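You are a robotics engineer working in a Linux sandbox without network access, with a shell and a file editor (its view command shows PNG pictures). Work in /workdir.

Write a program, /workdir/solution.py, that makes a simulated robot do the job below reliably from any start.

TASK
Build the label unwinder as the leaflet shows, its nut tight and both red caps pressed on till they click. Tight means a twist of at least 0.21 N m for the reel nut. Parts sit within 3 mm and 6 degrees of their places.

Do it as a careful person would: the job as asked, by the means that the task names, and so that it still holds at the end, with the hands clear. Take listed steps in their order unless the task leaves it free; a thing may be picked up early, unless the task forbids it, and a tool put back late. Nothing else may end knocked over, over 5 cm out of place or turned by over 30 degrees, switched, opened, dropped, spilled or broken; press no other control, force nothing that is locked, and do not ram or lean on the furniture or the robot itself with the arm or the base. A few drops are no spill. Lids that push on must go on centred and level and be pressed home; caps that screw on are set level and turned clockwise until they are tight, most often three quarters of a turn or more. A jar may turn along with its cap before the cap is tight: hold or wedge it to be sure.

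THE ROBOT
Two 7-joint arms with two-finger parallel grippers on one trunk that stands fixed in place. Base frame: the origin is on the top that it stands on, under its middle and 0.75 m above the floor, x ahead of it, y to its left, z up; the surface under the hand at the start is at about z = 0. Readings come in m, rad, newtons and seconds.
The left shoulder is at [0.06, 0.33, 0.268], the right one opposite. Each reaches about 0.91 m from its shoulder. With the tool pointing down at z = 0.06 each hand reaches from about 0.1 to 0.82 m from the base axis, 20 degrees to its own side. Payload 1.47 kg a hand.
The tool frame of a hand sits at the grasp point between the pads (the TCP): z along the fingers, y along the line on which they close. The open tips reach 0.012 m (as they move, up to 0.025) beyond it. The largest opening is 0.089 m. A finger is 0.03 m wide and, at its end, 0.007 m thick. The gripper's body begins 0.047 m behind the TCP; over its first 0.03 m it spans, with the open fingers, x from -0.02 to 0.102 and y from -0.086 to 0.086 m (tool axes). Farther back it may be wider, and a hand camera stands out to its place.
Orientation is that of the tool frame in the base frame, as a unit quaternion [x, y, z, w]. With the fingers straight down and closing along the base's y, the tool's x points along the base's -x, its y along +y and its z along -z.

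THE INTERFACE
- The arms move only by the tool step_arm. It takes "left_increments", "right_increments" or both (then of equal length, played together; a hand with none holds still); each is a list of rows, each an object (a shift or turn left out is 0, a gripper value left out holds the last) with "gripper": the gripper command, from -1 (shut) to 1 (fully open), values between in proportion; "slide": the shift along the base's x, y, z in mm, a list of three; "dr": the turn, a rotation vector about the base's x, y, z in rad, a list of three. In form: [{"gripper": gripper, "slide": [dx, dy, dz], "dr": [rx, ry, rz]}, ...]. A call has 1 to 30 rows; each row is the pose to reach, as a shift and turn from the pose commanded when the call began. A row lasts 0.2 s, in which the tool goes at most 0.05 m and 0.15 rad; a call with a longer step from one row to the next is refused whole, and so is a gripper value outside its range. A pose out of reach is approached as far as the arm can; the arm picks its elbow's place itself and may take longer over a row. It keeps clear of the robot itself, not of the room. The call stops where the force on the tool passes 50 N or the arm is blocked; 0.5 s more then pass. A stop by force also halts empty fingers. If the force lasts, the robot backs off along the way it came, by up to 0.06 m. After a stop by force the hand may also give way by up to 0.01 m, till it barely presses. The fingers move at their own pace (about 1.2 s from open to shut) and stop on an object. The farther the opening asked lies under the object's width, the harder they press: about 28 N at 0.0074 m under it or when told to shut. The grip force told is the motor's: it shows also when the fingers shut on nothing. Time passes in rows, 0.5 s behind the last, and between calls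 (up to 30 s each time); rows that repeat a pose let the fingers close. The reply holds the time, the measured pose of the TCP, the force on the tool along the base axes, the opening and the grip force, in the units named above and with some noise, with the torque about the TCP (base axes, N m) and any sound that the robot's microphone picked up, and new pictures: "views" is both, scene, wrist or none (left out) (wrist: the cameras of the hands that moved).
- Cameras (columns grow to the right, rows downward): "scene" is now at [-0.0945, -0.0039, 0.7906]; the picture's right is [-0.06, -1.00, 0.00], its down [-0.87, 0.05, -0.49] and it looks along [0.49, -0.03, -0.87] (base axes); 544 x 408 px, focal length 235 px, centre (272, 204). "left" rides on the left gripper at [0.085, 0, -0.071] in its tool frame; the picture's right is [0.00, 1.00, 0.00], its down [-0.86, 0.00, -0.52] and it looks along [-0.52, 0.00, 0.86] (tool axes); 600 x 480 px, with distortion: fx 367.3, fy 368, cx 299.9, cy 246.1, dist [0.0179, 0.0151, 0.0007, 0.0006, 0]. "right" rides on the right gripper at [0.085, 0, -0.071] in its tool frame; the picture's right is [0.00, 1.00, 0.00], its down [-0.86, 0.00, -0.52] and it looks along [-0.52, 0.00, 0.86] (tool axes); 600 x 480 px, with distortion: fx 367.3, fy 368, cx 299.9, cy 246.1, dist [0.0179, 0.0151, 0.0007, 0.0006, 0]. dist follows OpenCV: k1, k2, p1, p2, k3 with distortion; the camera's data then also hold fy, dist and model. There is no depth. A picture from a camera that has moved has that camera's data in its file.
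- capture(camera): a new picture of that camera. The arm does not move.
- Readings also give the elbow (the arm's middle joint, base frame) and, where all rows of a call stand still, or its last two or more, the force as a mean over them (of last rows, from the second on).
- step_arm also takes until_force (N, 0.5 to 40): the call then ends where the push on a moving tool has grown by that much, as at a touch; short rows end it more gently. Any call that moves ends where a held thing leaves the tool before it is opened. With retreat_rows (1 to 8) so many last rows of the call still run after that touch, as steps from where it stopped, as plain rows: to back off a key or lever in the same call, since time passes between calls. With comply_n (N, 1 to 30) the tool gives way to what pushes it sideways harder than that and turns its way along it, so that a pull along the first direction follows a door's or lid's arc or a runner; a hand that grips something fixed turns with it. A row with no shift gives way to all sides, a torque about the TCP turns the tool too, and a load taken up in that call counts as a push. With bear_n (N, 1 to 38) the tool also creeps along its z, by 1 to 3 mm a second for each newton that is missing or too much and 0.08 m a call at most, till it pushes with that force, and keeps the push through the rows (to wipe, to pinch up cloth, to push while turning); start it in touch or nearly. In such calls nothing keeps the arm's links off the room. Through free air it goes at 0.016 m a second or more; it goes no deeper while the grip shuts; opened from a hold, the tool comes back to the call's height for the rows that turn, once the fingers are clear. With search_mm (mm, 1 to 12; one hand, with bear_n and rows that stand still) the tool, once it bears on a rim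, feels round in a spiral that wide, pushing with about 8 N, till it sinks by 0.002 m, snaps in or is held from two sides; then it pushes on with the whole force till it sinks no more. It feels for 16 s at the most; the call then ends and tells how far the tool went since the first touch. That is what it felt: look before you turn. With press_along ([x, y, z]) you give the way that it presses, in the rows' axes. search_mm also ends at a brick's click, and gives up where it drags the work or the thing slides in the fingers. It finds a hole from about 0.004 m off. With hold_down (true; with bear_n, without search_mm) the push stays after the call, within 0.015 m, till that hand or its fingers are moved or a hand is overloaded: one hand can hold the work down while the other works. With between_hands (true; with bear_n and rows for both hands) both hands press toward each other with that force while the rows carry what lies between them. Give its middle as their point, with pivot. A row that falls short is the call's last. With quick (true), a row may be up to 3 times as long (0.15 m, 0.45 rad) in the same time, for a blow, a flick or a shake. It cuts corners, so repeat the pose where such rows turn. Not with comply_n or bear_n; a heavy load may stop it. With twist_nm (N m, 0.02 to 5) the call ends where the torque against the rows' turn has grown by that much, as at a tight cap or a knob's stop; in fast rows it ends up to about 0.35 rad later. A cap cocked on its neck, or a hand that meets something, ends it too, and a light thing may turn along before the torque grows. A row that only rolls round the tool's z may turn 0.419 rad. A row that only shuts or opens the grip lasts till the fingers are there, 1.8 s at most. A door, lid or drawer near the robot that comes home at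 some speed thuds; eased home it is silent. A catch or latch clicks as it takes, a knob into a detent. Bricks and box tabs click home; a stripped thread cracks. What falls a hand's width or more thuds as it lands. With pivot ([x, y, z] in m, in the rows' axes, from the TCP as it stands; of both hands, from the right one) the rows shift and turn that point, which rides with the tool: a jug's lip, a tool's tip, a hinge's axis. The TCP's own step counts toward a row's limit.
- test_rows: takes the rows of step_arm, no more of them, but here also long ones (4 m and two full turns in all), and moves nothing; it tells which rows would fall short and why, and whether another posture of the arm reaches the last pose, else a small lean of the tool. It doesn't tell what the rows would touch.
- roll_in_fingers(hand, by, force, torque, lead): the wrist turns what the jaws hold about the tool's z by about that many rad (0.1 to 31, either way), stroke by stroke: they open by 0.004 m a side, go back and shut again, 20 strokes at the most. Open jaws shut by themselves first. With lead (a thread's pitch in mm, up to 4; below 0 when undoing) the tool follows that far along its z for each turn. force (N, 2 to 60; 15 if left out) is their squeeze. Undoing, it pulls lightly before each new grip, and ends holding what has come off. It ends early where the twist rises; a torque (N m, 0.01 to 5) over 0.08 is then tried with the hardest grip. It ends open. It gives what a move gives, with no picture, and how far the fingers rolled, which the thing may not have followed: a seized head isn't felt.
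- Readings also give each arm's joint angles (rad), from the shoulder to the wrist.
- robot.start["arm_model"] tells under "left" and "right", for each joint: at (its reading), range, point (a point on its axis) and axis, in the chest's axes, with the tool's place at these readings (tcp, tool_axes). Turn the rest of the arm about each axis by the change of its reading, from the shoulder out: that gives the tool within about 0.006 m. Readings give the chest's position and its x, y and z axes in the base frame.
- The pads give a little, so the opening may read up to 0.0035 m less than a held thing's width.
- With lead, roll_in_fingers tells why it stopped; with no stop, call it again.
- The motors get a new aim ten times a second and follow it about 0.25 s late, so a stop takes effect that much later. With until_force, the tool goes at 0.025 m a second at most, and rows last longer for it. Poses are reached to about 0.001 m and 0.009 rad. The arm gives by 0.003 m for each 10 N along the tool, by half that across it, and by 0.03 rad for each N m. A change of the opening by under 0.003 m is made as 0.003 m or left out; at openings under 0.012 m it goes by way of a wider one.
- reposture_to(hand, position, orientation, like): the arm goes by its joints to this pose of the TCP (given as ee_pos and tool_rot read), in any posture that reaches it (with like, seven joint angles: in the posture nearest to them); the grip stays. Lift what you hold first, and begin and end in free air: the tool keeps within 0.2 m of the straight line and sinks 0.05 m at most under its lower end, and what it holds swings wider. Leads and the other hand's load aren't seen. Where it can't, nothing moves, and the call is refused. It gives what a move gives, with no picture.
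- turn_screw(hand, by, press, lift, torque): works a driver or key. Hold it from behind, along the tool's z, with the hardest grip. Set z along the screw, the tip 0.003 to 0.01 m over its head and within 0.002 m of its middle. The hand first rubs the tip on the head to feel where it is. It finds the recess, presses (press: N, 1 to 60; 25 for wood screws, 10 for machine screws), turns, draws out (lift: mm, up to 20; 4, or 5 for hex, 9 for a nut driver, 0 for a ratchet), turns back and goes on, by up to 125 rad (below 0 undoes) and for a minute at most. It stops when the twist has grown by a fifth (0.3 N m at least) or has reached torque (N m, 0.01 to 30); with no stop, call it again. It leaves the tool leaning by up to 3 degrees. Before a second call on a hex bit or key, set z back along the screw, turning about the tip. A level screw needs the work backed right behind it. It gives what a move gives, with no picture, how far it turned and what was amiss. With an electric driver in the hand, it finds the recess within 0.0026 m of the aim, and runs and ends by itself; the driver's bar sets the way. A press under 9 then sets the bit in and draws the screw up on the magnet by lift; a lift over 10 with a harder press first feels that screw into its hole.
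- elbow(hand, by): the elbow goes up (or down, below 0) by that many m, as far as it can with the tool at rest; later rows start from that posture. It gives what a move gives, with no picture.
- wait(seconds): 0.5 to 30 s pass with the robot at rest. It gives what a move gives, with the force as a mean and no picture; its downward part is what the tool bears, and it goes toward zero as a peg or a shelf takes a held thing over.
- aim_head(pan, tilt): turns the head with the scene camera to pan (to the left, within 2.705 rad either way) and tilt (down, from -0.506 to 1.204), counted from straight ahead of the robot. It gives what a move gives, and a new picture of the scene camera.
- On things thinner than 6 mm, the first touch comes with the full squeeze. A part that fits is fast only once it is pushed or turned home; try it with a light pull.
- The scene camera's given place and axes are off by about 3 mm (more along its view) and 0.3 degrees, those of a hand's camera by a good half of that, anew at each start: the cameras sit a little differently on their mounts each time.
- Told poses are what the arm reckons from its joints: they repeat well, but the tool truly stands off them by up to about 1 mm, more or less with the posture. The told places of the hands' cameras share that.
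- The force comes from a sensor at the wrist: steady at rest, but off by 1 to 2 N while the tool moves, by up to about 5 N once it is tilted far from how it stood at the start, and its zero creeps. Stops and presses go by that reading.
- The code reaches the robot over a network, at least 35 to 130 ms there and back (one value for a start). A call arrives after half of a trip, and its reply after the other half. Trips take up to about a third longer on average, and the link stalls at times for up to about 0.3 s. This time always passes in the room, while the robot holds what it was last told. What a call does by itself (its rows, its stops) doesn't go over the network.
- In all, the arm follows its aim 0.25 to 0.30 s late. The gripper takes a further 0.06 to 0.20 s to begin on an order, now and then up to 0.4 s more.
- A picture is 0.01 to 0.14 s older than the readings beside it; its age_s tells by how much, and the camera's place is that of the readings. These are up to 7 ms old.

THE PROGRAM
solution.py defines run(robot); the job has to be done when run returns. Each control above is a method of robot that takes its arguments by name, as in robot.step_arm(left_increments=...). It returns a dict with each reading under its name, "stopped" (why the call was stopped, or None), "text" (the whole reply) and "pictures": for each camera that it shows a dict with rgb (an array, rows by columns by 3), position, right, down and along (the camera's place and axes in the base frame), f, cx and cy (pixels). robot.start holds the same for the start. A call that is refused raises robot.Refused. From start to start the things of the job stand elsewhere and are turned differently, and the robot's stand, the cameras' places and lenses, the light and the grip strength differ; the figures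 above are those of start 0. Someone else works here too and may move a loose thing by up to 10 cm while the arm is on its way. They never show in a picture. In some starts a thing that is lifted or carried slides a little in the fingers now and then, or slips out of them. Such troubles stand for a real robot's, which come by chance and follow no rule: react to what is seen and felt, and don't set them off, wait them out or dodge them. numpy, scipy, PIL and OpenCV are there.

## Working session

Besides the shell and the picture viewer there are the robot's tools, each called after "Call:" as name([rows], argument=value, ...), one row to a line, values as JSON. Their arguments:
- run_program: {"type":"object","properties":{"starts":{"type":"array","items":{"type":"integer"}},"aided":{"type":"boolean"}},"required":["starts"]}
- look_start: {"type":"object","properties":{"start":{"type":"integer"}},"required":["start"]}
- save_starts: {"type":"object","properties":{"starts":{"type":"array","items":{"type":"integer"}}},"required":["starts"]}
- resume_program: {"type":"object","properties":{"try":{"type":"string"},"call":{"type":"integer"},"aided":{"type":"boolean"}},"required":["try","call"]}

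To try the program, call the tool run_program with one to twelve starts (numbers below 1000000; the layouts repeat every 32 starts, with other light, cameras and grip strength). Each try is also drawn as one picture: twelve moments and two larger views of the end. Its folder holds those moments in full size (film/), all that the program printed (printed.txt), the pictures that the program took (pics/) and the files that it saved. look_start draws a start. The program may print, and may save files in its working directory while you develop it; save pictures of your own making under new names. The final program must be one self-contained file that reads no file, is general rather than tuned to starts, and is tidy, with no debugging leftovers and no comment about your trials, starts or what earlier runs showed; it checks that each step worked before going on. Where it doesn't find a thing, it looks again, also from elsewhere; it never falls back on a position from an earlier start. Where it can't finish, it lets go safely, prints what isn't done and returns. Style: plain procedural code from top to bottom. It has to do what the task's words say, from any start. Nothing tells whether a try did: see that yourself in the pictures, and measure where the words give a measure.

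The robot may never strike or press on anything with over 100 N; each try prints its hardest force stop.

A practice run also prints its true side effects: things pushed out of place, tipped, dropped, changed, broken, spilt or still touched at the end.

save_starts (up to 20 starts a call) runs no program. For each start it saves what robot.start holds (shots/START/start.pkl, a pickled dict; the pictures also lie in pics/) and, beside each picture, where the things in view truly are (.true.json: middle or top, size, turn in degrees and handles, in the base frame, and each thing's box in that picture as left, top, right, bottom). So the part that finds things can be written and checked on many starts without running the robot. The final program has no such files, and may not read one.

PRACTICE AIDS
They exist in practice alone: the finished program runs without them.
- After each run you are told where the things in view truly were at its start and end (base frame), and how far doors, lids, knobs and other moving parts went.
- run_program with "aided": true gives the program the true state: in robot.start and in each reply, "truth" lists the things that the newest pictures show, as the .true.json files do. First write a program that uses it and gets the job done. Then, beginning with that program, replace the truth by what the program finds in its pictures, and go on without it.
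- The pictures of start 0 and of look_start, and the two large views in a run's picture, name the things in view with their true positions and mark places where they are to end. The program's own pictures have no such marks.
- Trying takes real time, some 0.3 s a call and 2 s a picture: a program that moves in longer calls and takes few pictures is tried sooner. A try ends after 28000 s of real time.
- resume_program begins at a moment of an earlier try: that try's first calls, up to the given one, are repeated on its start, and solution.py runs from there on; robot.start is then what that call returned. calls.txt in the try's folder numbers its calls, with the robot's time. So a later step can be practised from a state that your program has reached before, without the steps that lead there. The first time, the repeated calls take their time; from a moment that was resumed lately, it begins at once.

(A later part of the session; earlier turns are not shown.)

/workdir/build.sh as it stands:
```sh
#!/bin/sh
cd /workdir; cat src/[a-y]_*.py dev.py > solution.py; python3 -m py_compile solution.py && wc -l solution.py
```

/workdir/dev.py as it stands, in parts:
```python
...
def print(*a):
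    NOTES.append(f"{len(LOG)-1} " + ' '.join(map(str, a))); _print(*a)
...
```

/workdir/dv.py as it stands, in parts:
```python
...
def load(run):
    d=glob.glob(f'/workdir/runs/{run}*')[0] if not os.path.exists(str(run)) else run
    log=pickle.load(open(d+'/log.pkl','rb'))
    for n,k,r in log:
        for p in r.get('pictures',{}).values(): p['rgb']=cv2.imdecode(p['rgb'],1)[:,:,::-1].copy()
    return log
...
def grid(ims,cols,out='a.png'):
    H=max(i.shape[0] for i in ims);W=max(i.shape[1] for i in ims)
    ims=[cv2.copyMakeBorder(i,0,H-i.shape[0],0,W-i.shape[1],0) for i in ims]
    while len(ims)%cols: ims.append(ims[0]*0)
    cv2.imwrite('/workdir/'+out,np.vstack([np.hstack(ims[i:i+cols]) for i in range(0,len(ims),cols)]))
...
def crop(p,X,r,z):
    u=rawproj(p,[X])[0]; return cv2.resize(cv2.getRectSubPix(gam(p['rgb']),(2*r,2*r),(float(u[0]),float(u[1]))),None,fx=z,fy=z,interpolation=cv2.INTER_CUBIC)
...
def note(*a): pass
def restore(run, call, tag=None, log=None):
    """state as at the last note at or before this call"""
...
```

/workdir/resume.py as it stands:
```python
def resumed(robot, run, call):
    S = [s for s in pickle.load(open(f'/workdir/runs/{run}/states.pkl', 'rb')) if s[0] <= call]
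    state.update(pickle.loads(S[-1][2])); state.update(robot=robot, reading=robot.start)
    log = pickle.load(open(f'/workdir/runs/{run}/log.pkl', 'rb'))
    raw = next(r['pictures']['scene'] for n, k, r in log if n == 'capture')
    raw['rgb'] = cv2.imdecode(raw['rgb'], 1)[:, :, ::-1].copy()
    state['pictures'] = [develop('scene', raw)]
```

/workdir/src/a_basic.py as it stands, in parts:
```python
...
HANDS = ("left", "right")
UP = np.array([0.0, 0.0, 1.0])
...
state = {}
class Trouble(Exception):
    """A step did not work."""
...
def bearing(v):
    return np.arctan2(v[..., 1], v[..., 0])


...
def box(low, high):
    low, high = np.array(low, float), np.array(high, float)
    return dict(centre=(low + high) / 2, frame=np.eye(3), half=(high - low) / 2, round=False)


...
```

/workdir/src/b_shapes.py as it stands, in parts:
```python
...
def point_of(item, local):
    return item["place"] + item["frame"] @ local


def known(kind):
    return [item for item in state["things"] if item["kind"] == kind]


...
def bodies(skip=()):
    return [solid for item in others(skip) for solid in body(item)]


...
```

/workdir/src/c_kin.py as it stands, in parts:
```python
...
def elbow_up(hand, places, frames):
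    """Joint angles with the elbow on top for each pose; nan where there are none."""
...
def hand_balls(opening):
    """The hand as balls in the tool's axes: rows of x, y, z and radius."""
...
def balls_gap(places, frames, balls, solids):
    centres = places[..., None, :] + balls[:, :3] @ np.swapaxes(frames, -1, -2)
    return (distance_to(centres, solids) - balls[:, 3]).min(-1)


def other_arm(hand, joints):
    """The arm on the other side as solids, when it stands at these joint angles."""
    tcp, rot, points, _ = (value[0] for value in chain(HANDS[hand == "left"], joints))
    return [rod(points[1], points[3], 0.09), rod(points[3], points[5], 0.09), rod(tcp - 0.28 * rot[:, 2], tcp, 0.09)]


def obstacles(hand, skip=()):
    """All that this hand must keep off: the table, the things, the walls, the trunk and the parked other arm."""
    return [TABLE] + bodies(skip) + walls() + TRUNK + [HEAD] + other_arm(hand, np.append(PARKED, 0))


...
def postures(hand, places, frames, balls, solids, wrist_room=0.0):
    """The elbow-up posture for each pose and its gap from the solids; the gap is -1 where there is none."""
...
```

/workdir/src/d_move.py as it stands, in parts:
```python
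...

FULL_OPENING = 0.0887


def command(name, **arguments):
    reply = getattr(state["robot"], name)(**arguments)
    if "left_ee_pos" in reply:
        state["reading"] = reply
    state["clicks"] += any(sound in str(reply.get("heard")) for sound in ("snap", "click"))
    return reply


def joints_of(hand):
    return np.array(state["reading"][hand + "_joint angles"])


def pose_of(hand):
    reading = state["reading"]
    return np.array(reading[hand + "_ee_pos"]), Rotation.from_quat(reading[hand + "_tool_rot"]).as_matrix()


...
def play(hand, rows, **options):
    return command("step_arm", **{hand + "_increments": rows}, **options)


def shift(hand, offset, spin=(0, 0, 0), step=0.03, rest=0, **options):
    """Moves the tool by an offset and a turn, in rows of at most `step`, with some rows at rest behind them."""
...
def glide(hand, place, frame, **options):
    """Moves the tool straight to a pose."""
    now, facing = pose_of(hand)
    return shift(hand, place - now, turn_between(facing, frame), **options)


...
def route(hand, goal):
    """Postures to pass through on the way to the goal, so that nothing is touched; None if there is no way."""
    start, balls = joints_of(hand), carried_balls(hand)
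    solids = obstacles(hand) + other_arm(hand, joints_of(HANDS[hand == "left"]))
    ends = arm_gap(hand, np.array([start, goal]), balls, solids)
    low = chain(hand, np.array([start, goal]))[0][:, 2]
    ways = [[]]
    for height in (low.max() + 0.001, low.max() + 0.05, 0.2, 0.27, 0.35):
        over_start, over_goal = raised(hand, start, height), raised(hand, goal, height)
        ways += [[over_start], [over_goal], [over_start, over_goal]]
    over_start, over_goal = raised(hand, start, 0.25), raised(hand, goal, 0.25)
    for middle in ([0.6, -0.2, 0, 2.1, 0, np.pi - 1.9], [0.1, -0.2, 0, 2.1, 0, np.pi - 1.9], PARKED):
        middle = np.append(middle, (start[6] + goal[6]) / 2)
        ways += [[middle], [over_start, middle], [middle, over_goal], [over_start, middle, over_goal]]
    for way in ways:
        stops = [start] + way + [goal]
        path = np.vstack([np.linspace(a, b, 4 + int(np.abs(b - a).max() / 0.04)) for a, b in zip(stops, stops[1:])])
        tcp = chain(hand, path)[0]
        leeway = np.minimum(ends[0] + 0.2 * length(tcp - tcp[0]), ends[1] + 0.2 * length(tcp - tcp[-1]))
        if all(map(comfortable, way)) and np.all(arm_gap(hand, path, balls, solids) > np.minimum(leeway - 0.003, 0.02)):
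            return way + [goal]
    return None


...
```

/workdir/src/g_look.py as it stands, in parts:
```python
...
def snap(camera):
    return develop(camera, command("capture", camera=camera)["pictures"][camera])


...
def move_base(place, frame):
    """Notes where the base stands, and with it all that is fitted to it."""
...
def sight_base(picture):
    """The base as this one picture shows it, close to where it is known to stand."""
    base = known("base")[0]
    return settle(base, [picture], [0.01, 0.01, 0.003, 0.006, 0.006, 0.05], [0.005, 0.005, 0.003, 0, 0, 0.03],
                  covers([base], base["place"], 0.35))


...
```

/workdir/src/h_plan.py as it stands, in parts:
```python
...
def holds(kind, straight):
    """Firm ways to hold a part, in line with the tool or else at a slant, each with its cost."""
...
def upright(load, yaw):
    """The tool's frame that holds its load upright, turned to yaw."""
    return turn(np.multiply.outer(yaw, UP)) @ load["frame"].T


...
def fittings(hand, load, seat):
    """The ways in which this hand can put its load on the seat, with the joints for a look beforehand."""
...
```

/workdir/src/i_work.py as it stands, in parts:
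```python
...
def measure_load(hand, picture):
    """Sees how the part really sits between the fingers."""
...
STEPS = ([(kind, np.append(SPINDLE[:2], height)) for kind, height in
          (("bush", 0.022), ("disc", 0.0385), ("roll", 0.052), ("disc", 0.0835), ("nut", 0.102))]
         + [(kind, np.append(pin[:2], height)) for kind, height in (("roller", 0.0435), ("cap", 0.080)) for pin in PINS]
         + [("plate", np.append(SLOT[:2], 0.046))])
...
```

```bash
cd /workdir && ls runs/010_start1 runs/013_start1; for r in 010 011 012 013; do grep -n -i "search" runs/${r}_start1/calls.txt | cut -c1-260; grep -i -E "spiral|sank|sink|felt|drag" runs/${r}_start1/printed.txt | cut -c1-330; done; cat e1.py resume.py exp.sh; cat trk.py | head -50
```

```text
runs/010_start1:
calls.txt
film
film.png
log.pkl
pics
printed.txt
solution.py
things.pkl

runs/013_start1:
calls.txt
film
film.png
log.pkl
pics
printed.txt
solution.py
19 search [ 0.3692 -0.1273  0.0607] F [1.1, 0.5, -0.1] open 0.032 27.6 stopped in row 10 (right hand): it sank and bears again, or is held from two sides; the commanded pose is now the measured one {}
stopped in row 10 (right hand): it sank and bears again, or is held from two sides; the commanded pose is now the measured one
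73 search [ 0.3684 -0.1265  0.1069] F [0.1, -0.3, 0.7] open 0.024 28.0 stopped in row 10 (right hand): it sank and bears again, or is held from two sides; the commanded pose is now the measured one {}
stopped in row 10 (right hand): it sank and bears again, or is held from two sides; the commanded pose is now the measured one
    clock: 444.2 | right_ee_pos: [0.2812, -0.1573, 0.0742] | right_force: [0.5, 0.4, -0.1] | right_mean force: [0.15, 1.85, 2.04] | right_moment: [-0.05, 0.08, -0.01] | right_opening: 0.0187 | right_finger_force: 27.7 | the right tool went since the first touch: [-0.001, 0.0003, -0.0001] | stopped in row 10 (right hand): it sank
def _run(robot):
    resumed(robot, '015_start17', 120)
    hand = 'left'
    tcp, frame = pose_of(hand)
    entry = tcp - np.array([0.2, -0.2, 3.4]) / 1000
    pts = [(x, -0.3) for x in (-4.5, -4, -3.5, -3, -2.5, -2, -1.5, -1, -0.5, 0)] + [(-2.3, y) for y in (-2, -1.5, -1, -.5, 0, .5, 1, 1.5)]+ [(-1.2, y) for y in (-1.5, -1, -.5, 0, .5)]
    for x, y in pts:
        aim = entry + frame @ [x / 1000, y / 1000, 0]
        glide(hand, aim + 0.001 * UP, frame)
        a = (pose_of(hand)[0] - entry) @ frame * 1000
        reply = glide(hand, aim - 0.003 * UP, frame, step=0.001, rest=4)
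        got = (pose_of(hand)[0] - entry) @ frame * 1000
        note('tap', (x, y), a.round(1).tolist(), got.round(1).tolist(), (np.array(reply[hand + '_mean force']) @ frame).round(1).tolist())
        shift(hand, 0.004 * UP)
    measure_load(hand, snap(hand))

def resumed(robot, run, call):
    S = [s for s in pickle.load(open(f'/workdir/runs/{run}/states.pkl', 'rb')) if s[0] <= call]
    state.update(pickle.loads(S[-1][2])); state.update(robot=robot, reading=robot.start)
    log = pickle.load(open(f'/workdir/runs/{run}/log.pkl', 'rb'))
    raw = next(r['pictures']['scene'] for n, k, r in log if n == 'capture')
    raw['rgb'] = cv2.imdecode(raw['rgb'], 1)[:, :, ::-1].copy()
    state['pictures'] = [develop('scene', raw)]
#!/bin/sh
cd /workdir; cat src/[a-y]_*.py dev.py resume.py $1 > solution.py; python3 -m py_compile solution.py
import pickle,sys,numpy as np
from scipy.spatial.transform import Rotation as R
np.set_printoptions(precision=2,suppress=True,linewidth=200)
L=pickle.load(open(sys.argv[1]+'/log.pkl','rb'))
cmd={}
a,b=int(sys.argv[2]),int(sys.argv[3])
for i,(n,k,r) in enumerate(L):
    if n=='reposture_to':
        h=k['hand']; cmd[h]=np.array(k['position']),R.from_quat(k['orientation'])
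    elif n=='step_arm':
        h='left' if 'left_increments' in k else 'right'
        row=k[h+'_increments'][-1]
        p,q=cmd[h]
        cmd[h]=p+np.array(row.get('slide',[0,0,0]))/1000,R.from_rotvec(row.get('dr',[0,0,0]))*q
    else: continue
    if a<=i<=b:
        print(i,n,h,np.array(row.get('slide',[0,0,0])) if n=='step_arm' else '', 'err',(np.array(r[h+'_ee_pos'])-cmd[h][0])*1000,(R.from_quat(r[h+'_tool_rot'])*cmd[h][1].inv()).as_rotvec()*1000,str(r['stopped'])[:20], round(r['clock'],1))
```

```bash
cd /workdir && cat > q2.py <<'EOF'
import pickle,sys,numpy as np
from scipy.spatial.transform import Rotation as R
np.set_printoptions(precision=2,suppress=True,linewidth=200)
L=pickle.load(open(sys.argv[1]+'/log.pkl','rb'))
rd=L[0][2]
for i,(n,k,r) in enumerate(L):
    if 'left_ee_pos' in r: rd=r
    for c,p in r.get('pictures',{}).items():
        if c=='scene': continue
        F=R.from_quat(rd[c+'_tool_rot']).as_matrix()
        A=np.column_stack([p['right'],p['down'],p['along']])
        if i<int(sys.argv[2]): print(i,c,n,(np.array(p['position'])-rd[c+'_ee_pos'])@F*1000,R.from_matrix(F.T@A).as_rotvec()*1000, p.get('age_s'), p['position'], p['right'])
EOF
python3 q2.py runs/018_start41 130; python3 trk.py runs/018_start41 19 34
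```

```text
0 right start [ 85.96   0.03 -71.47] [-425.15 -423.65 1528.24] 0.042 [ 0.35 -0.33  0.45] [0. 1. 0.]
0 left start [ 85.4   0.9 -70.5] [-426.71 -423.5  1527.9 ] 0.02 [0.38 0.01 0.45] [-0.  1.  0.]
5 right capture [ 85.7    0.24 -71.36] [-423.69 -425.64 1527.57] 0.034 [ 0.35 -0.01  0.28] [ 1.  0. -0.]
7 right capture [ 86.14   0.46 -71.15] [-425.57 -428.21 1529.01] 0.042 [ 0.44 -0.13  0.28] [-0.26 -0.97 -0.  ]
9 right capture [ 86.17   0.06 -71.08] [-428.89 -424.48 1527.56] 0.04 [ 0.29 -0.2   0.28] [-0.87  0.5  -0.  ]
11 right capture [ 86.07  -0.01 -71.51] [-427.49 -424.37 1528.18] 0.043 [ 0.43 -0.3   0.31] [-0.5   0.87  0.  ]
14 right capture [ 85.92  -0.19 -70.96] [-425.66 -427.25 1527.9 ] 0.04 [ 0.63 -0.28  0.31] [-0.26 -0.97  0.  ]
16 right capture [ 86.19   0.04 -71.36] [-425.98 -427.33 1527.66] 0.026 [0.27 0.09 0.31] [ 0. -1.  0.]
18 right capture [ 86.07  -0.02 -71.12] [-424.44 -426.17 1527.58] 0.032 [0.14 0.19 0.31] [0.97 0.26 0.  ]
21 right capture [ 85.82   0.23 -71.34] [-424.03 -426.72 1528.34] 0.025 [0.21 0.   0.17] [-0. -1. -0.]
27 right capture [ 86.16   0.13 -71.27] [-425.7  -427.15 1528.82] 0.052 [0.21 0.   0.17] [ 0.01 -1.   -0.  ]
29 right capture [ 85.97   0.15 -71.35] [-428.02 -426.73 1528.46] 0.028 [ 0.42 -0.14  0.25] [-0.82 -0.57 -0.  ]
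51 right capture [ 85.82   0.07 -71.3 ] [-426.31 -426.24 1528.69] 0.039 [ 0.42 -0.14  0.25] [-0.82 -0.57  0.  ]
68 right capture [ 86.09  -0.09 -70.88] [-427.97 -426.92 1527.74] 0.026 [ 0.42 -0.15  0.24] [-0.82 -0.57  0.01]
71 right capture [ 86.14   0.17 -71.33] [-425.21 -427.22 1526.61] 0.026 [0.31 0.08 0.17] [ 0. -1. -0.]
77 right capture [ 85.98   0.18 -71.22] [-425.53 -428.39 1527.89] 0.039 [0.31 0.08 0.17] [-0.01 -1.   -0.  ]
79 right capture [ 86.11   0.3  -70.99] [-426.69 -427.13 1527.12] 0.034 [ 0.39 -0.11  0.25] [-0.83 -0.56  0.  ]
101 right capture [ 85.97  -0.08 -71.15] [-426.92 -426.07 1527.81] 0.031 [ 0.39 -0.11  0.25] [-0.82 -0.57  0.  ]
110 right capture [ 85.75  -0.06 -71.46] [-427.65 -426.15 1527.4 ] 0.031 [ 0.42 -0.15  0.24] [-0.82 -0.57  0.01]
113 right capture [ 86.05   0.13 -71.16] [-425.97 -427.65 1529.4 ] 0.029 [0.11 0.16 0.18] [ 0.87 -0.5  -0.  ]
119 right capture [ 85.89   0.3  -71.35] [-423.14 -427.02 1528.97] 0.04 [0.11 0.16 0.18] [ 0.87 -0.5  -0.  ]
121 right capture [ 86.05   0.29 -71.62] [-426.38 -428.44 1528.04] 0.02 [ 0.41 -0.13  0.26] [-0.83 -0.56  0.  ]
19 reposture_to right  err [ 0.15  0.09 -0.37] [-0.  4. -4.] None 40.5
20 step_arm right [0 0 0] err [ 0.25  0.29 -0.17] [-0.  4. -2.] None 42.0
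22 step_arm right [ -0.91  -0.75 -39.83] err [ 0.27  0.14 -0.14] [-1.99 -2.   -4.  ] None 44.7
23 step_arm right [ -0.01   0.15 -20.03] err [ 0.18 -0.11  0.48] [-4.01  1.99  2.01] None 46.4
24 step_arm right [0 0 0] err [ 0.18 -0.11  0.28] [-4.01  1.99  2.01] None 47.9
25 step_arm right [ 0.  0. 25.] err [ 0.18 -0.01  0.28] [-4.01  1.99  2.01] None 49.4
26 step_arm right [ 0.  0. 35.] err [ 0.38 -0.21  0.08] [1.99 0.   2.  ] None 50.6
28 reposture_to right  err [-0.9   0.26 -0.59] [-1.24 -2.4   0.82] None 53.3
30 step_arm right [  3.17  -3.9  -24.39] err [-0.27  0.46  0.41] [ 0.04 -2.44  3.06] None 55.4
31 step_arm right [ -0.63  -0.2  -13.99] err [-0.24  0.66  0.5 ] [ 1.32 -2.47  5.31] None 57.1
32 step_arm right [-0.03 -0.2  -7.59] err [-0.01  0.95  0.59] [ 4.35 -3.46  0.38] None 59.4
33 step_arm right [  0.   0. -27.] err [-0.41  0.85 22.69] [ 5.63 -3.49 -6.32] stopped in row 7 (ri 61.6
34 step_arm right [0 0 0] err [-0.31  0.75 18.99] [ 8.34 -2.65 -4.56] None 62.9
```

```bash
cd /workdir && cat > e2.py <<'EOF'
def _run(robot):
    resumed(robot, '018_start41', 33)
    hand = 'right'
    tcp, frame = pose_of(hand)
    top = tcp + 0.0103 * UP
    sh = top[2] - 0.0146
    mid = top + [0.0002, -0.0002, 0]
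    def rep(tag, r):
        note(tag, (pose_of(hand)[0] - mid), r[hand + '_force'], round(r['clock'], 1), str(r['stopped'])[28:], r.get('the right tool went since the first touch'))
    for mode in ('search', 'circle', 'comply'):
        for off in ([0.9, 0], [-0.9, -0.3], [0, -0.9], [0.4, -0.5]):
            shift(hand, (sh + 0.003 - pose_of(hand)[0][2]) * UP, step=0.003)
            aim = mid * [1, 1, 0] + np.append(off, 0) / 1000 + (sh + 0.003) * UP
            glide(hand, aim, frame)
            r = glide(hand, aim - 0.008 * UP, frame, until_force=3.5, step=0.001)
            rep('down', r)
            if not r['stopped']:
                continue
            if mode == 'search':
                r = play(hand, [{}] * 3, bear_n=6, search_mm=2, press_along=[0, 0, -1])
            elif mode == 'circle':
                a = np.linspace(0, 4 * np.pi, 20)
                r = play(hand, [dict(slide=[1.2 * t / 4 / np.pi * np.cos(t), 1.2 * t / 4 / np.pi * np.sin(t), 0]) for t in a] + [{}], bear_n=2.5, press_along=[0, 0, -1])
            else:
                r = play(hand, [{}] * 6, bear_n=8, comply_n=1, press_along=[0, 0, -1])
            rep(mode, r)
        shift(hand, (top[2] + 0.04 - pose_of(hand)[0][2]) * UP, step=0.003)
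        p = snap(hand); measure_load(hand, p); b = sight_base(p); note('base', b, known('base')[0])
        top = top + (b['place'] - known('base')[0]['place']) * [1, 1, 0]; mid = top + [0.0002, -0.0002, 0]; move_base(b['place'], b['frame'])
        glide(hand, mid + 0.003 * UP, frame)
        r = glide(hand, mid - 0.011 * UP, frame, until_force=3.5, step=0.001); rep('in', r)
EOF
./exp.sh e2.py
```

```text
(no output)
```

Call:
resume_program(try="018_start41", call=33)

```text
start 41: the program ran to its end; ended at 216 s after 60 calls; force stops 0; side effects: un bush is still touched; picture: runs/019_start41/film.png
truly, at the start (base frame, m): unwinder base middle [0.332, -0.106, 0.054], turned -146.0 degrees; reel disc middle [0.106, 0.175, 0.019], turned 133.0 degrees; reel disc middle [0.222, 0.084, 0.019], turned -38.0 degrees; pickup label roll middle [0.067, 0.081, 0.029], turned -38.0 degrees; brass bush middle [0.128, 0.004, 0.014], turned -25.0 degrees; guide roller middle [0.417, -0.221, 0.036], turned -104.0 degrees; guide roller middle [0.572, -0.216, 0.036], turned -76.0 degrees; peel plate middle [0.583, -0.258, 0.038], turned -43.0 degrees; reel nut middle [0.514, -0.196, 0.016], turned -25.0 degrees; pin cap middle [0.487, -0.232, 0.016], turned -8.0 degrees; pin cap middle [0.594, -0.286, 0.016], turned -149.0 degrees; unwinder leaflet middle [0.472, 0.107, 0.133], turned -46.0 degrees; guide board middle [0.512, -0.246, 0.012], turned -43.0 degrees
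truly, at the end (base frame, m): unwinder base middle [0.332, -0.106, 0.054], turned -146.0 degrees; reel disc middle [0.106, 0.175, 0.019], turned 133.0 degrees; reel disc middle [0.222, 0.084, 0.019], turned -38.0 degrees; pickup label roll middle [0.067, 0.081, 0.029], turned -38.0 degrees; brass bush middle [0.374, -0.078, 0.103], turned -79.0 degrees; guide roller middle [0.417, -0.221, 0.036], turned -104.0 degrees; guide roller middle [0.572, -0.216, 0.036], turned -76.0 degrees; peel plate middle [0.583, -0.258, 0.038], turned -43.0 degrees; reel nut middle [0.514, -0.196, 0.016], turned -25.0 degrees; pin cap middle [0.487, -0.232, 0.016], turned -8.0 degrees; unwinder leaflet middle [0.472, 0.107, 0.133], turned -46.0 degrees; guide board middle [0.512, -0.246, 0.012], turned -43.0 degrees; reel board middle [0.15, 0.09, 0.004], turned -38.0 degrees; right window handle middle [0.492, 0.319, 0.527], turned to 0.0 degrees (shut 0.0, open 90.0)
truly, parts that move: right window handle turns from 0 (shut) to 90 (open) degrees: 0 at the start, 0 to 0 on the way, 0 at the end
```

```bash
cd /workdir; cut -c1-220 runs/019_start41/notes.txt
```

```text
3 down [  0.    0.5 -14.5] [-2.9, 1.6, 0.6] 65 ): the force on the tool changed by as much as was asked; the commande None
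4 search [ -2.8   1.6 -74.6] [-0.3, -0.2, -0.1] 76.7 ): it sank and bears again, or is held from two sides; the commanded p [-0.0027, 0.0013, -0.0603]
7 down [ -0.6   0.1 -14.2] [-0.4, -0.3, 0.4] 84.7 ): the force on the tool changed by as much as was asked; the commande None
8 search [ -0.6   0.7 -74.6] [-0.1, 0.1, 0.5] 92.1 ): it sank and bears again, or is held from two sides; the commanded p [-0.0003, 0.0004, -0.0601]
11 down [ -0.5   0.2 -13.3] [-1.2, 2.2, -1.5] 99.5 ): the force on the tool changed by as much as was asked; the commande None
12 search [ -0.7   0.6 -74.4] [0.1, -0.5, 0.2] 107.5 ): it sank and bears again, or is held from two sides; the commanded p [-0.0005, 0.0004, -0.0601]
15 down [  0.    0.4 -14.3] [-3.3, 0.0, 0.9] 115.3 ): the force on the tool changed by as much as was asked; the commande None
16 search [ -1.9   0.9 -74.5] [-0.3, -0.6, 0.8] 127.5 ): it sank and bears again, or is held from two sides; the commanded p [-0.0016, 0.0007, -0.0601]
18 load bush s=0.67 d=[ 0.1 -0.   0.3] rot=[-0.  -0.6 -0. ]
18 base base s=0.75 d=[ 0.   0.2 -0. ] rot=[-0.  -0.1  0. ]
20 in [-0.4  0.1 -1.6] [-0.7, -0.1, -0.7] 138.7 ): the force on the tool changed by as much as was asked; the commande None
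23 down [  0.1   0.3 -13.3] [-2.6, 0.0, -0.1] 142.6 ): the force on the tool changed by as much as was asked; the commande None
24 circle [ -0.    0.1 -14.4] [-5.2, 1.1, 1.2] 147.5  None
27 down [ -0.4   0.1 -14.5] [-0.9, 2.4, -0.6] 151.3 ): the force on the tool changed by as much as was asked; the commande None
28 circle [ -0.3   0.1 -14.5] [-1.7, 1.7, 1.5] 156.2  None
31 down [ -0.1   0.2 -13.1] [-3.0, 2.3, 0.2] 160 ): the force on the tool changed by as much as was asked; the commande None
32 circle [ -0.2  -0.2 -14.4] [-3.8, 3.3, 2.1] 164.9  None
35 down [ -0.5  -0.2 -12.2] [-0.4, 0.5, -0.6] 167.7 ): the force on the tool changed by as much as was asked; the commande None
36 circle [ -0.7  -0.3 -21.9] [-0.2, 0.5, -0.6] 172.6  None
38 load bush s=0.73 d=[-0.4 -0.1 -0. ] rot=[ 0.  -0.3  0. ]
38 base base s=0.75 d=[ 0.1 -0.1 -0. ] rot=[-0.  -0.1 -0. ]
40 in [ -0.3   0.  -11.4] [0.2, -0.6, -0.7] 183.1  None
43 down [ -0.2   0.2 -14.5] [-3.1, -1.0, 0.8] 186.6 ): the force on the tool changed by as much as was asked; the commande None
44 comply [ -0.2   0.1 -14.4] [-0.2, -1.3, 6.0] 188.5  None
47 down [ -1.1  -0.2 -14.4] [0.7, 0.0, 0.2] 192 ): the force on the tool changed by as much as was asked; the commande None
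48 comply [ -1.2  -0.1 -30.6] [0.8, 0.0, -0.9] 193.9  None
51 down [ -0.2   0.  -14.5] [-0.8, 2.3, -0.5] 198.9 ): the force on the tool changed by as much as was asked; the commande None
52 comply [ -0.3   0.1 -14.4] [-0.1, -0.1, 6.3] 200.8  None
55 down [ -0.9  -0.3 -14.5] [-0.3, 0.6, 0.4] 204 ): the force on the tool changed by as much as was asked; the commande None
56 comply [ -0.6  -0.2 -14.5] [0.2, -0.1, 6.2] 205.9  None
58 load bush s=0.68 d=[ 0.3 -0.1 -0.1] rot=[ 0.  -0.1  0. ]
58 base base s=0.74 d=[ 0.1 -0.1 -0.2] rot=[-0.  -0.1 -0. ]
60 in [ -0.4   0.1 -11.2] [-2.4, 0.1, 0.3] 215.6  None
real 379s cpu 2s
```

```bash
cd /workdir && cat > q3.py <<'EOF'
from dv import *
log=load('018_start3')
ims=[]
for i,X in ((270,[.4678,-.1707,.008]),(272,[.4678,-.1707,.008]),(275,[.4678,-.1707,.008]),(281,None),(233,[.4328,-.2928,.016]),(244,[.5709,-.3835,.008]),(239,None),(250,None)):
    print(i,log[i][0])
    (c,p),=log[i][2]['pictures'].items()
    if X is None:
        r=log[i-1][2]; X=np.array(r[c+'_ee_pos'])+Rotation.from_quat(r[c+'_tool_rot']).as_matrix()@[0,0,.021]
    ims.append(crop(p,X,40,4))
grid(ims,4)
EOF
python3 q3.py
```

```text
270 capture
272 capture
275 capture
281 capture
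233 capture
244 capture
239 capture
250 capture
```

View /workdir/a.png

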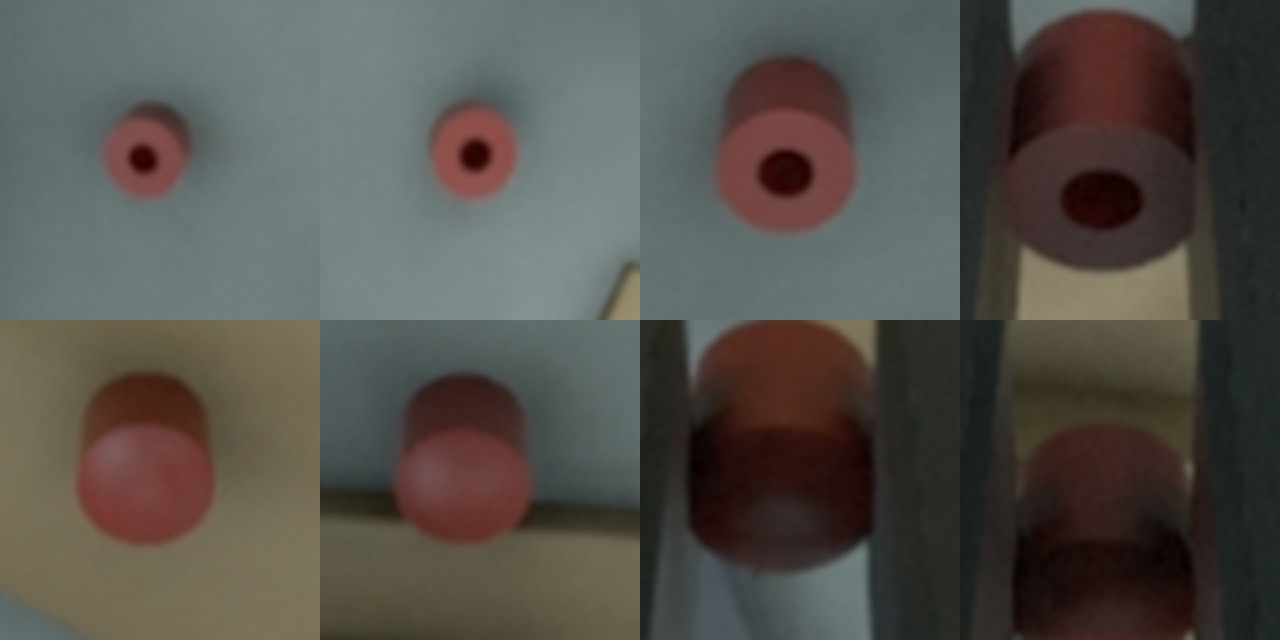

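```bash
cd /workdir && grep -E "plan|spot|inspect|set down" runs/018_start17/notes.txt | tail -9 | cut -c1-150; grep -E "^(33[0-9]|34[0-9]|35[0-9]) " runs/018_start2/notes.txt | cut -c1-150; grep -E "^(10[5-9]|11[0-9]|12[0-9]) " runs/018_start10/notes.txt | cut -c1-150; cat > q3.py <<'EOF'
from dv import *
ims=[]
def tcpX(log,i,c): 
    r=log[i-1][2]; return np.array(r[c+'_ee_pos'])+Rotation.from_quat(r[c+'_tool_rot']).as_matrix()@[0,0,.021]
log=load('018_start41')
for i,X,r,z in ((113,[.0666,.0813,.029],100,1.6),(119,None,200,.8),(18,[.0666,.0813,.029],50,3.2),(167,[.5141,-.1956,.016],50,3.2),(173,None,80,2)):
    (c,p),=log[i][2]['pictures'].items()
    ims.append(crop(p,tcpX(log,i,c) if X is None else X,r,z))
log=load('018_start17')
for i,X,r,z in ((295,[.3583,-.3646,.038],100,1.6),(301,None,160,1),(396,None,200,.8)):
    (c,p),=log[i][2]['pictures'].items()
    ims.append(crop(p,tcpX(log,i,c) if X is None else X,r,z))
grid(ims,4)
EOF
python3 q3.py
```

```text
177 plan cap [ 348.6 -390.2   16. ] ax[0.0, 0.0, 1.0] s=0.78 right True 0 [-8.  0. 21.] 0.032 1.217
223 plan cap [ 212.2 -384.8    8.5] ax[-1.0, 0.04, 0.05] s=0.66 right False -110 [ 7.1  0.  22.3] 0.032 9.969
232 set down [ 275.9 -274.8   39.4] -20 0 5.408
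244 inspect cap [ 276.7 -275.9   16.4] ax[-1.0, 0.01, 0.1] s=0.71
244 plan cap [ 276.7 -275.9   16.4] ax[-1.0, 0.01, 0.1] s=0.71 left False 75 [-7.   0.  21.7] 0.032 5.729
253 set down [ 114.8 -133.    26.6] 65.89 0 1.57
264 inspect cap [ 101.5 -124.5    8. ] ax[0.0, 0.0, 1.0] s=0.87
264 plan cap [ 101.5 -124.5    8. ] ax[0.0, 0.0, 1.0] s=0.87 left True 0 [ 0.  0. 21.] 0.032 0.3174
290 plan plate [ 358.3 -364.6   38. ] ax[0.0, 0.0, 1.0] s=0.00 right True 0 [-0.   0.  30.4] 0.02 0.5249
332 confirm 0.9294 0.7354 [ 0.3  0.7 -0.4]
332 plan plate [ 563.2 -289.9   38. ] ax[0.0, 0.0, 1.0] s=0.00 right False 0 [-0.   0.  30.4] 0.02 3.049
335 hover plate s=0.83 d=[-0.2  0.2 -0. ] rot=[ 0.5  0.5 -0.9]
338 grip right [-0.5  0.5  0.6] 0.0039 None
341 load plate s=0.56 d=[ 0.   0.6 -0.1] rot=[-0.1 -0.2 -0.1]
341 set down [ 349.8 -299.4   60.9] 0.1544 0 0.2951
105 confirm 0.6659 0.8222 [0.2 0.6 0.2]
105 plan nut [ 557.9 -295.    16. ] ax[0.0, 0.0, 1.0] s=0.93 right True 0 [ 0.   0.  21.9] 0.0435 0.2825
108 hover nut s=0.89 d=[-1.3 -0.3  0. ] rot=[ 0.1 -0.   0. ]
111 grip right [-0.1 -0.5  0.6] 0.0272 None
114 Trying again: the nut has left the fingers.
118 spot nut [ 557.1 -294.9   16. ] ax[-0.05, -0.01, 1.0] s=0.92
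129 inspect nut [ 556.9 -294.2   16. ] ax[0.0, 0.0, 1.0] s=0.85
129 plan nut [ 556.9 -294.2   16. ] ax[0.0, 0.0, 1.0] s=0.85 right True 0 [ 0.   0.  21.9] 0.0435 0.7642
```

View /workdir/a.png

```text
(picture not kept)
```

```bash
cd /workdir && ./build.sh; cat t8.py; cat > q4.py <<'EOF'
from dv import *
log,pic=restore('018_start2',332,'confirm')
kind,seat=STEPS[-1]
base=known('base')[0]; print(base['place'],np.degrees(bearing(base['frame'][:,0])), point_of(base,seat))
load=holds('plate',True)[0]
for hand in HANDS:
    print(hand,len(fittings(hand,load,seat)))
    yaws = bearing(base["frame"][:, 0]) + np.arange(0, 24, 12) * np.pi / 12
    frames=upright(load,yaws)
    places = point_of(base, seat) - frames @ load["place"]
    print(places, frames[:,:,0])
    print('gap',balls_gap(places,frames,hand_balls(.016),bodies()))
    for h in (0,.018,.104):
        j=elbow_up(hand,places+h*UP,frames); print(h,j,postures(hand,places+h*UP,frames,hand_balls(.03)[-3:],obstacles(hand))[1])
print(known('leaflet')[0]['place'],np.degrees(bearing(known('leaflet')[0]['frame'][:,0])))
print([r for r in log[0][2]['arm_model']['right']['range']])
EOF
python3 q4.py
```

```text
1592 solution.py
# offline planning check on truth (upright/tilt approximations)
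from dv import *
import lay,time,pickle
NAMES={'unwinder base':'base','reel disc':'disc','pickup label roll':'roll','brass bush':'bush','guide roller':'roller','peel plate':'plate','reel nut':'nut','pin cap':'cap','reel board':'reel board','guide board':'guide board','unwinder leaflet':'leaflet'}
from cache import *
for i in [int(a) for a in sys.argv[1:]]:
    D,th,F=prepared(DATA[i]); state['things']=[t for t in F]; state['pictures']=[D[0][1]]
    state.update({'active':'right','failed grips':[]})
    for b in F[2:]:
        tr=[t for t in th if t['kind']==b['kind']]
        if tr: b.update(place=tr[0]['place'],frame=tr[0]['frame'])
    for t in th:
        if t['kind'] in GRIPS:
            P=views_of(D,t); state['things'].append(find_part(t['kind'],P,t['place'],.02) if t['tilt'] else t)
    r=dict(state['reading'])
    for h in HANDS:
        q=np.append(PARKED,0); r[h+'_joint angles']=q; r[h+'_ee_pos']=chain(h,q)[0][0]
    state['reading']=r; o=[]
    for k,seat in STEPS:
        t0=time.time(); L=[(it,plan_grip(it,seat)) for it in known(k) if 'seat' not in it]
        if not L: continue
        it,g=min(L,key=lambda p:p[1]['cost'] if p[1] else 99)
        o.append(f"{k}{tilt(it):.0f}:"+(f"{g['hand'][0]}{'' if g['direct'] else '*'+str(round(np.degrees(g['load']['slant'])))} {g['cost']:.1f}" if g else 'NONE')+f" {time.time()-t0:.0f}s")
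        it['seat']=seat; move_base(F[1]['place'],F[1]['frame'])
    print(DATA[i][-7:],' | '.join(o),flush=True)
[ 0.2641 -0.0728 -0.    ] -148.62164402817498 [ 0.1938 -0.1496  0.046 ]
left 1
[[ 0.1938 -0.1496  0.0764]
 [ 0.1938 -0.1496  0.0764]] [[ 0.5207 -0.8537  0.    ]
 [-0.5207  0.8537  0.    ]]
gap [0.0175 0.0175]
0 [[ 1.2988  0.3087  0.      2.1183 -0.0001  0.7145  0.2757]
 [ 1.2988  0.3086  0.      2.1184 -0.0001  0.7144 -2.8659]] [ 0.0797 -1.    ]
0.018 [[ 1.2988  0.2736  0.      2.1071 -0.0001  0.7607  0.2757]
 [ 1.2988  0.2736  0.      2.1072 -0.0001  0.7606 -2.8659]] [ 0.0797 -1.    ]
0.104 [[ 1.2988  0.1413  0.      2.0111 -0.0001  0.989   0.2756]
 [ 1.2988  0.1413  0.      2.0111 -0.0001  0.989  -2.8659]] [ 0.0799 -1.    ]
right 0
[[ 0.1938 -0.1496  0.0764]
 [ 0.1938 -0.1496  0.0764]] [[ 0.5207 -0.8537  0.    ]
 [-0.5207  0.8537  0.    ]]
gap [0.0175 0.0175]
0 [[ 0.9327 -0.6352  0.      3.0754  0.      0.7013  1.9556]
 [ 0.9325 -0.6358  0.      3.0758  0.      0.7016 -1.1862]] [-1. -1.]
0.018 [[ 0.9327 -0.7092  0.      3.0514  0.      0.7994  1.9556]
 [ 0.9325 -0.7098  0.      3.0517  0.      0.7997 -1.1862]] [0.0175 0.0175]
0.104 [[ 0.9326 -0.8989  0.      2.8759  0.      1.1646  1.9557]
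 [ 0.9324 -0.8995  0.      2.8762  0.      1.1649 -1.1861]] [0.0733 0.0733]
[ 0.4571 -0.0012  0.0012] -55.017925045579744
[[-3.05433, 3.05433], [-2.02458, 2.05949], [-3.05433, 3.05433], [-0.05236, 3.15905], [-3.05433, 3.05433], [-1.65806, 3.10669], [-3.05433, 3.05433]]
```

```bash
cd /workdir && cat lay.py cache.py; sed -n 1,40p collect.py; python3 - <<'EOF'
import pickle
L=pickle.load(open('runs/018_start10/log.pkl','rb'))
for i in range(109,115): n,k,r=L[i]; print(i,n,r.get('clock'),r.get('right_ee_pos'),r.get('right_opening'),r.get('stopped'),r.get('heard'))
L=pickle.load(open('runs/018_start3/log.pkl','rb'))
for i in range(235,242): n,k,r=L[i]; print(i,n,r.get('clock'),r.get('right_ee_pos'),r.get('right_opening'),r.get('stopped'),r.get('heard'))
EOF
```

```text
import json,glob,sys,pickle,numpy as np,cv2
L=list(range(32)); L[9]=41; L[16]=48
def things(s):
    th={}
    for c in ['scene','left','right']:
        try: d=json.load(open(f'shots/{s}/pics/000_{c}.true.json'))
        except: continue
        for t in d['things']:
            if 'centre' in t and 'size' in t: th[(t['name'],tuple(t['centre']))]=t
    return [th[k] for k in sorted(th)]
if __name__=='__main__':
  ims=[]
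  for s in L:
    S=380; im=np.full((360,480,3),255,np.uint8)
    P=lambda x,y:(int(240-y*S),int(330-x*S))
    for sy in(.33,-.33): cv2.circle(im,P(.06,sy),int(.05*S),(0,0,0),1)
    cv2.circle(im,P(0,0),int(.04*S),(0,0,0),1)
    for t in things(s):
        n=t['name'];c=t['centre'];sz=t['size'];a=np.radians(t['yaw'])
        col={'brass bush':(0,170,220),'guide roller':(200,0,200),'pin cap':(0,0,255),'reel disc':(160,140,0),'reel nut':(0,0,0),'pickup label roll':(0,160,0)}.get(n,(100,100,100))
        R=np.array([[np.cos(a),-np.sin(a)],[np.sin(a),np.cos(a)]])
        if n in('unwinder base','reel board','guide board','unwinder leaflet','peel plate'):
            pts=[np.array(c[:2])+R@np.array([i*sz[0]/2,j*sz[1]/2]) for i,j in[(1,1),(1,-1),(-1,-1),(-1,1)]]
            cv2.polylines(im,[np.array([P(*p) for p in pts])],True,col,1)
            if n=='unwinder base': cv2.line(im,P(*c[:2]),P(*(np.array(c[:2])+R@[.115,0])),col,1)
        else:
            cv2.circle(im,P(*c[:2]),int(sz[0]/2*S),col,-1 if t['tilt']>5 else 1)
            if t['tilt']>5: cv2.putText(im,str(t['tilt']),P(c[0],c[1]-.02),0,.35,col)
    cv2.putText(im,str(s),(5,20),0,.7,(0,0,0)); cv2.rectangle(im,(0,0),(479,359),(0,0,0))
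    ims.append(im)
  for k in range(2):
    cv2.imwrite(f'lay{k}.png',np.vstack([np.hstack(ims[k*16+i*4:k*16+i*4+4]) for i in range(4)]))
from dv import *
def scene_fixtures(sc):
    out=[]
    for k in('leaflet','base','reel board','guide board'):
        out.append(rough_fixture(k,[sc],np.array([.35,-.02,0]),.42,TRUNK+[s for t in out for s in body(t)]))
    return out
def prepared(d,verbose=False):
    D,th=developed(d); F=scene_fixtures(D[0][1]); b=F[1]; cov=TRUNK+body(F[0]); o=[]
    for h in HANDS:
        Q=[p for t,p in D if t[0]=='base' and p['camera']==h]
        if not Q: continue
        r=rough_fixture('base',Q,b['place'],.03,cov)
        S=[exact_fixture(r,[p],cov) for p in Q]
        pl=calibrate(h,Q,S); F[1]=dict(S[0],place=pl)
        tb=[t for t in th if t['kind']=='base'][0]
        o.append(f"{h[0]} {[round(s['support'],2) for s in S]} {((pl-tb['place'])*1000).round(1)[:2]} {[round(float(np.degrees(turn_between(tb['frame'],s['frame'])[2])),1) for s in S]} m{(state['mount'][h]*1000).round(1)}")
    M=state['mount']; D,th=developed(d,M)
    P=[p for t,p in D if t[0] in('base',)+BOARDS]
    F[0]=exact_fixture(rough_fixture('leaflet',P+[D[0][1]],F[0]['place'],.03,TRUNK),P,body(F[1])); tr=[t for t in th if t['kind']=='leaflet'][0]
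    o=[((F[0]['place']-tr['place'])@tr['frame']*1000).round(0)]
    if verbose: print(d[-7:],*o)
    return D,th,F
def views_of(D,it): return [p for t,p in D if t[0]==it['kind'] and length((t[1]-it['place'])[:2])<.004]
def tilt(it): return float(np.degrees(np.arccos(np.clip(it['frame'][2,2],-1,1))))
NAMES={'unwinder base':'base','reel disc':'disc','pickup label roll':'roll','brass bush':'bush','guide roller':'roller','peel plate':'plate','reel nut':'nut','pin cap':'cap','reel board':'reel board','guide board':'guide board','unwinder leaflet':'leaflet'}
def absorb(r):
    for t in r.get('truth',[]):
        k=NAMES.get(t['name'])
        if not k: continue
        F=turn([0,0,np.radians(t['yaw'])]); c=np.array(t['centre'],float)
        if k in('base','reel board','guide board','leaflet'): c[2]=0
        if k=='leaflet': c=c-F[:,1]*.0965
        if not any(length(o['place']-c)<.005 for o in known(k)): state['things'].append(thing(k,c,F,tilt=t['tilt'],yaw=t['yaw']))
def run(robot):
    robot=Spy(robot)
    state.update(robot=robot,reading=robot.start,arm_model=robot.start['arm_model'],chest=np.array(robot.start['chest position']),things=[],load=dict(left=None,right=None))
    tags=[]
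    try:
        for h in HANDS: park(h)
        absorb(robot.start); absorb(command('capture',camera='scene')); tags.append('scene')
        def looks(h,item,d,slant,n,z=None):
            pics=[]
            t=item['place'].copy()
            if z is not None: t[2]=z
            for i in range(n):
                try: pics.append(look_at(h,t,d,slant,pics,[item])); absorb(robot.log[-1][2]); tags.append((item['kind'],t))
                except Trouble as e: print('TROUBLE',item['kind'],e)
        def arm(item,d,slant):
            c={h:np.isfinite(viewpoints(h,item['place'],d,slant,[item])[2][::9]).sum() for h in HANDS}
            return c
        rb=(known('reel board') or [thing('reel board',np.mean([t['place'] for t in known('disc')+known('roll')],0),np.eye(3))])[0]
        base=known('base')[0]
        c=arm(rb,.33,.33); print('reel',c,arm(base,.26,.4)); h='right' if c['right']>=c['left'] else 'left'
        looks(h,rb,.33,.33,2)
        looks(h,base,.26,.4,3,.04)
        for k in('bush','disc','roll'):
            for it in known(k):
                looks(h,it,.18,.45,2)
        if h=='left':
            park(h); looks('right',base,.26,.4,3,.04)
        looks('right',known('guide board')[0],.33,.33,2)
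        for k in('nut','roller','cap','plate'):
            for it in known(k): looks('right',it,.18,.5,2)
    finally:
109 step_arm 194.5 [0.5564, -0.2947, 0.0584] 0.0436 None None
110 step_arm 196.1 [0.5565, -0.2958, 0.0384] 0.0436 None None
111 step_arm 197.5 [0.5565, -0.2958, 0.0385] 0.0272 None None
112 step_arm 198.9 [0.556, -0.296, 0.0627] 0.0272 None None
113 step_arm 200.0 [0.5568, -0.2955, 0.0982] 0.0 stopped in row 3 (right hand): the held thing left the tool; the commanded pose is now the measured one None
114 capture None None None None None
235 step_arm 554.1 [0.4324, -0.2931, 0.0375] 0.0324 None None
236 step_arm 555.5 [0.4324, -0.2931, 0.0375] 0.0159 None None
237 step_arm 557.0 [0.4326, -0.2934, 0.0624] 0.0159 None None
238 step_arm 558.2 [0.4327, -0.2934, 0.0973] 0.0159 None None
239 capture None None None None None
240 reposture_to 559.8 [0.4119, -0.1995, 0.1215] 0.0 stopped (right hand): the held thing left the tool; the commanded pose is now the measured one None
241 reposture_to 561.3 [0.4118, -0.1999, 0.27] 0.0 None None
```

```bash
cd /workdir && cp -r src src_v018 && python3 - <<'EOF'
import re
def sub(f, a, b, n=1):
    s=open(f).read()
    assert s.count(a)>=1, (f,a)
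    assert n is None or s.count(a)==n, (f,a,s.count(a))
    open(f,'w').write(s.replace(a,b))

# ---- d_move: refusals, safe height
sub('src/d_move.py','''    reply = getattr(state["robot"], name)(**arguments)
''','''    try:
        reply = getattr(state["robot"], name)(**arguments)
    except state["robot"].Refused as refusal:
        raise Trouble(f"{name} was refused ({refusal})") from refusal
''')
sub('src/d_move.py','''FULL_OPENING = 0.0887
''','''FULL_OPENING = 0.0887
# The arms travel over this layer, in which something may stand that they do not know of.
CLUTTER = box([-2, -2, -1], [2, 2, 0.05])
''')
sub('src/d_move.py','''    solids = obstacles(hand) + other_arm(hand, joints_of(HANDS[hand == "left"]))
''','''    solids = obstacles(hand) + other_arm(hand, joints_of(HANDS[hand == "left"]))
''')
open('src/d_move.py').read()
EOF
sed -n 58,85p src/d_move.py
```

```text
    tcp, rot, _, _ = chain(hand, joints)
    return converge(hand, joints, tcp + max(0, height - tcp[0, 2]) * UP, rot, 8)[0][0]


def route(hand, goal):
    """Postures to pass through on the way to the goal, so that nothing is touched; None if there is no way."""
    start, balls = joints_of(hand), carried_balls(hand)
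    solids = obstacles(hand) + other_arm(hand, joints_of(HANDS[hand == "left"]))
    ends = arm_gap(hand, np.array([start, goal]), balls, solids)
    low = chain(hand, np.array([start, goal]))[0][:, 2]
    ways = [[]]
    for height in (low.max() + 0.001, low.max() + 0.05, 0.2, 0.27, 0.35):
        over_start, over_goal = raised(hand, start, height), raised(hand, goal, height)
        ways += [[over_start], [over_goal], [over_start, over_goal]]
    over_start, over_goal = raised(hand, start, 0.25), raised(hand, goal, 0.25)
    for middle in ([0.6, -0.2, 0, 2.1, 0, np.pi - 1.9], [0.1, -0.2, 0, 2.1, 0, np.pi - 1.9], PARKED):
        middle = np.append(middle, (start[6] + goal[6]) / 2)
        ways += [[middle], [over_start, middle], [middle, over_goal], [over_start, middle, over_goal]]
    for way in ways:
        stops = [start] + way + [goal]
        path = np.vstack([np.linspace(a, b, 4 + int(np.abs(b - a).max() / 0.04)) for a, b in zip(stops, stops[1:])])
        tcp = chain(hand, path)[0]
        leeway = np.minimum(ends[0] + 0.2 * length(tcp - tcp[0]), ends[1] + 0.2 * length(tcp - tcp[-1]))
        if all(map(comfortable, way)) and np.all(arm_gap(hand, path, balls, solids) > np.minimum(leeway - 0.003, 0.02)):
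            return way + [goal]
    return None
```

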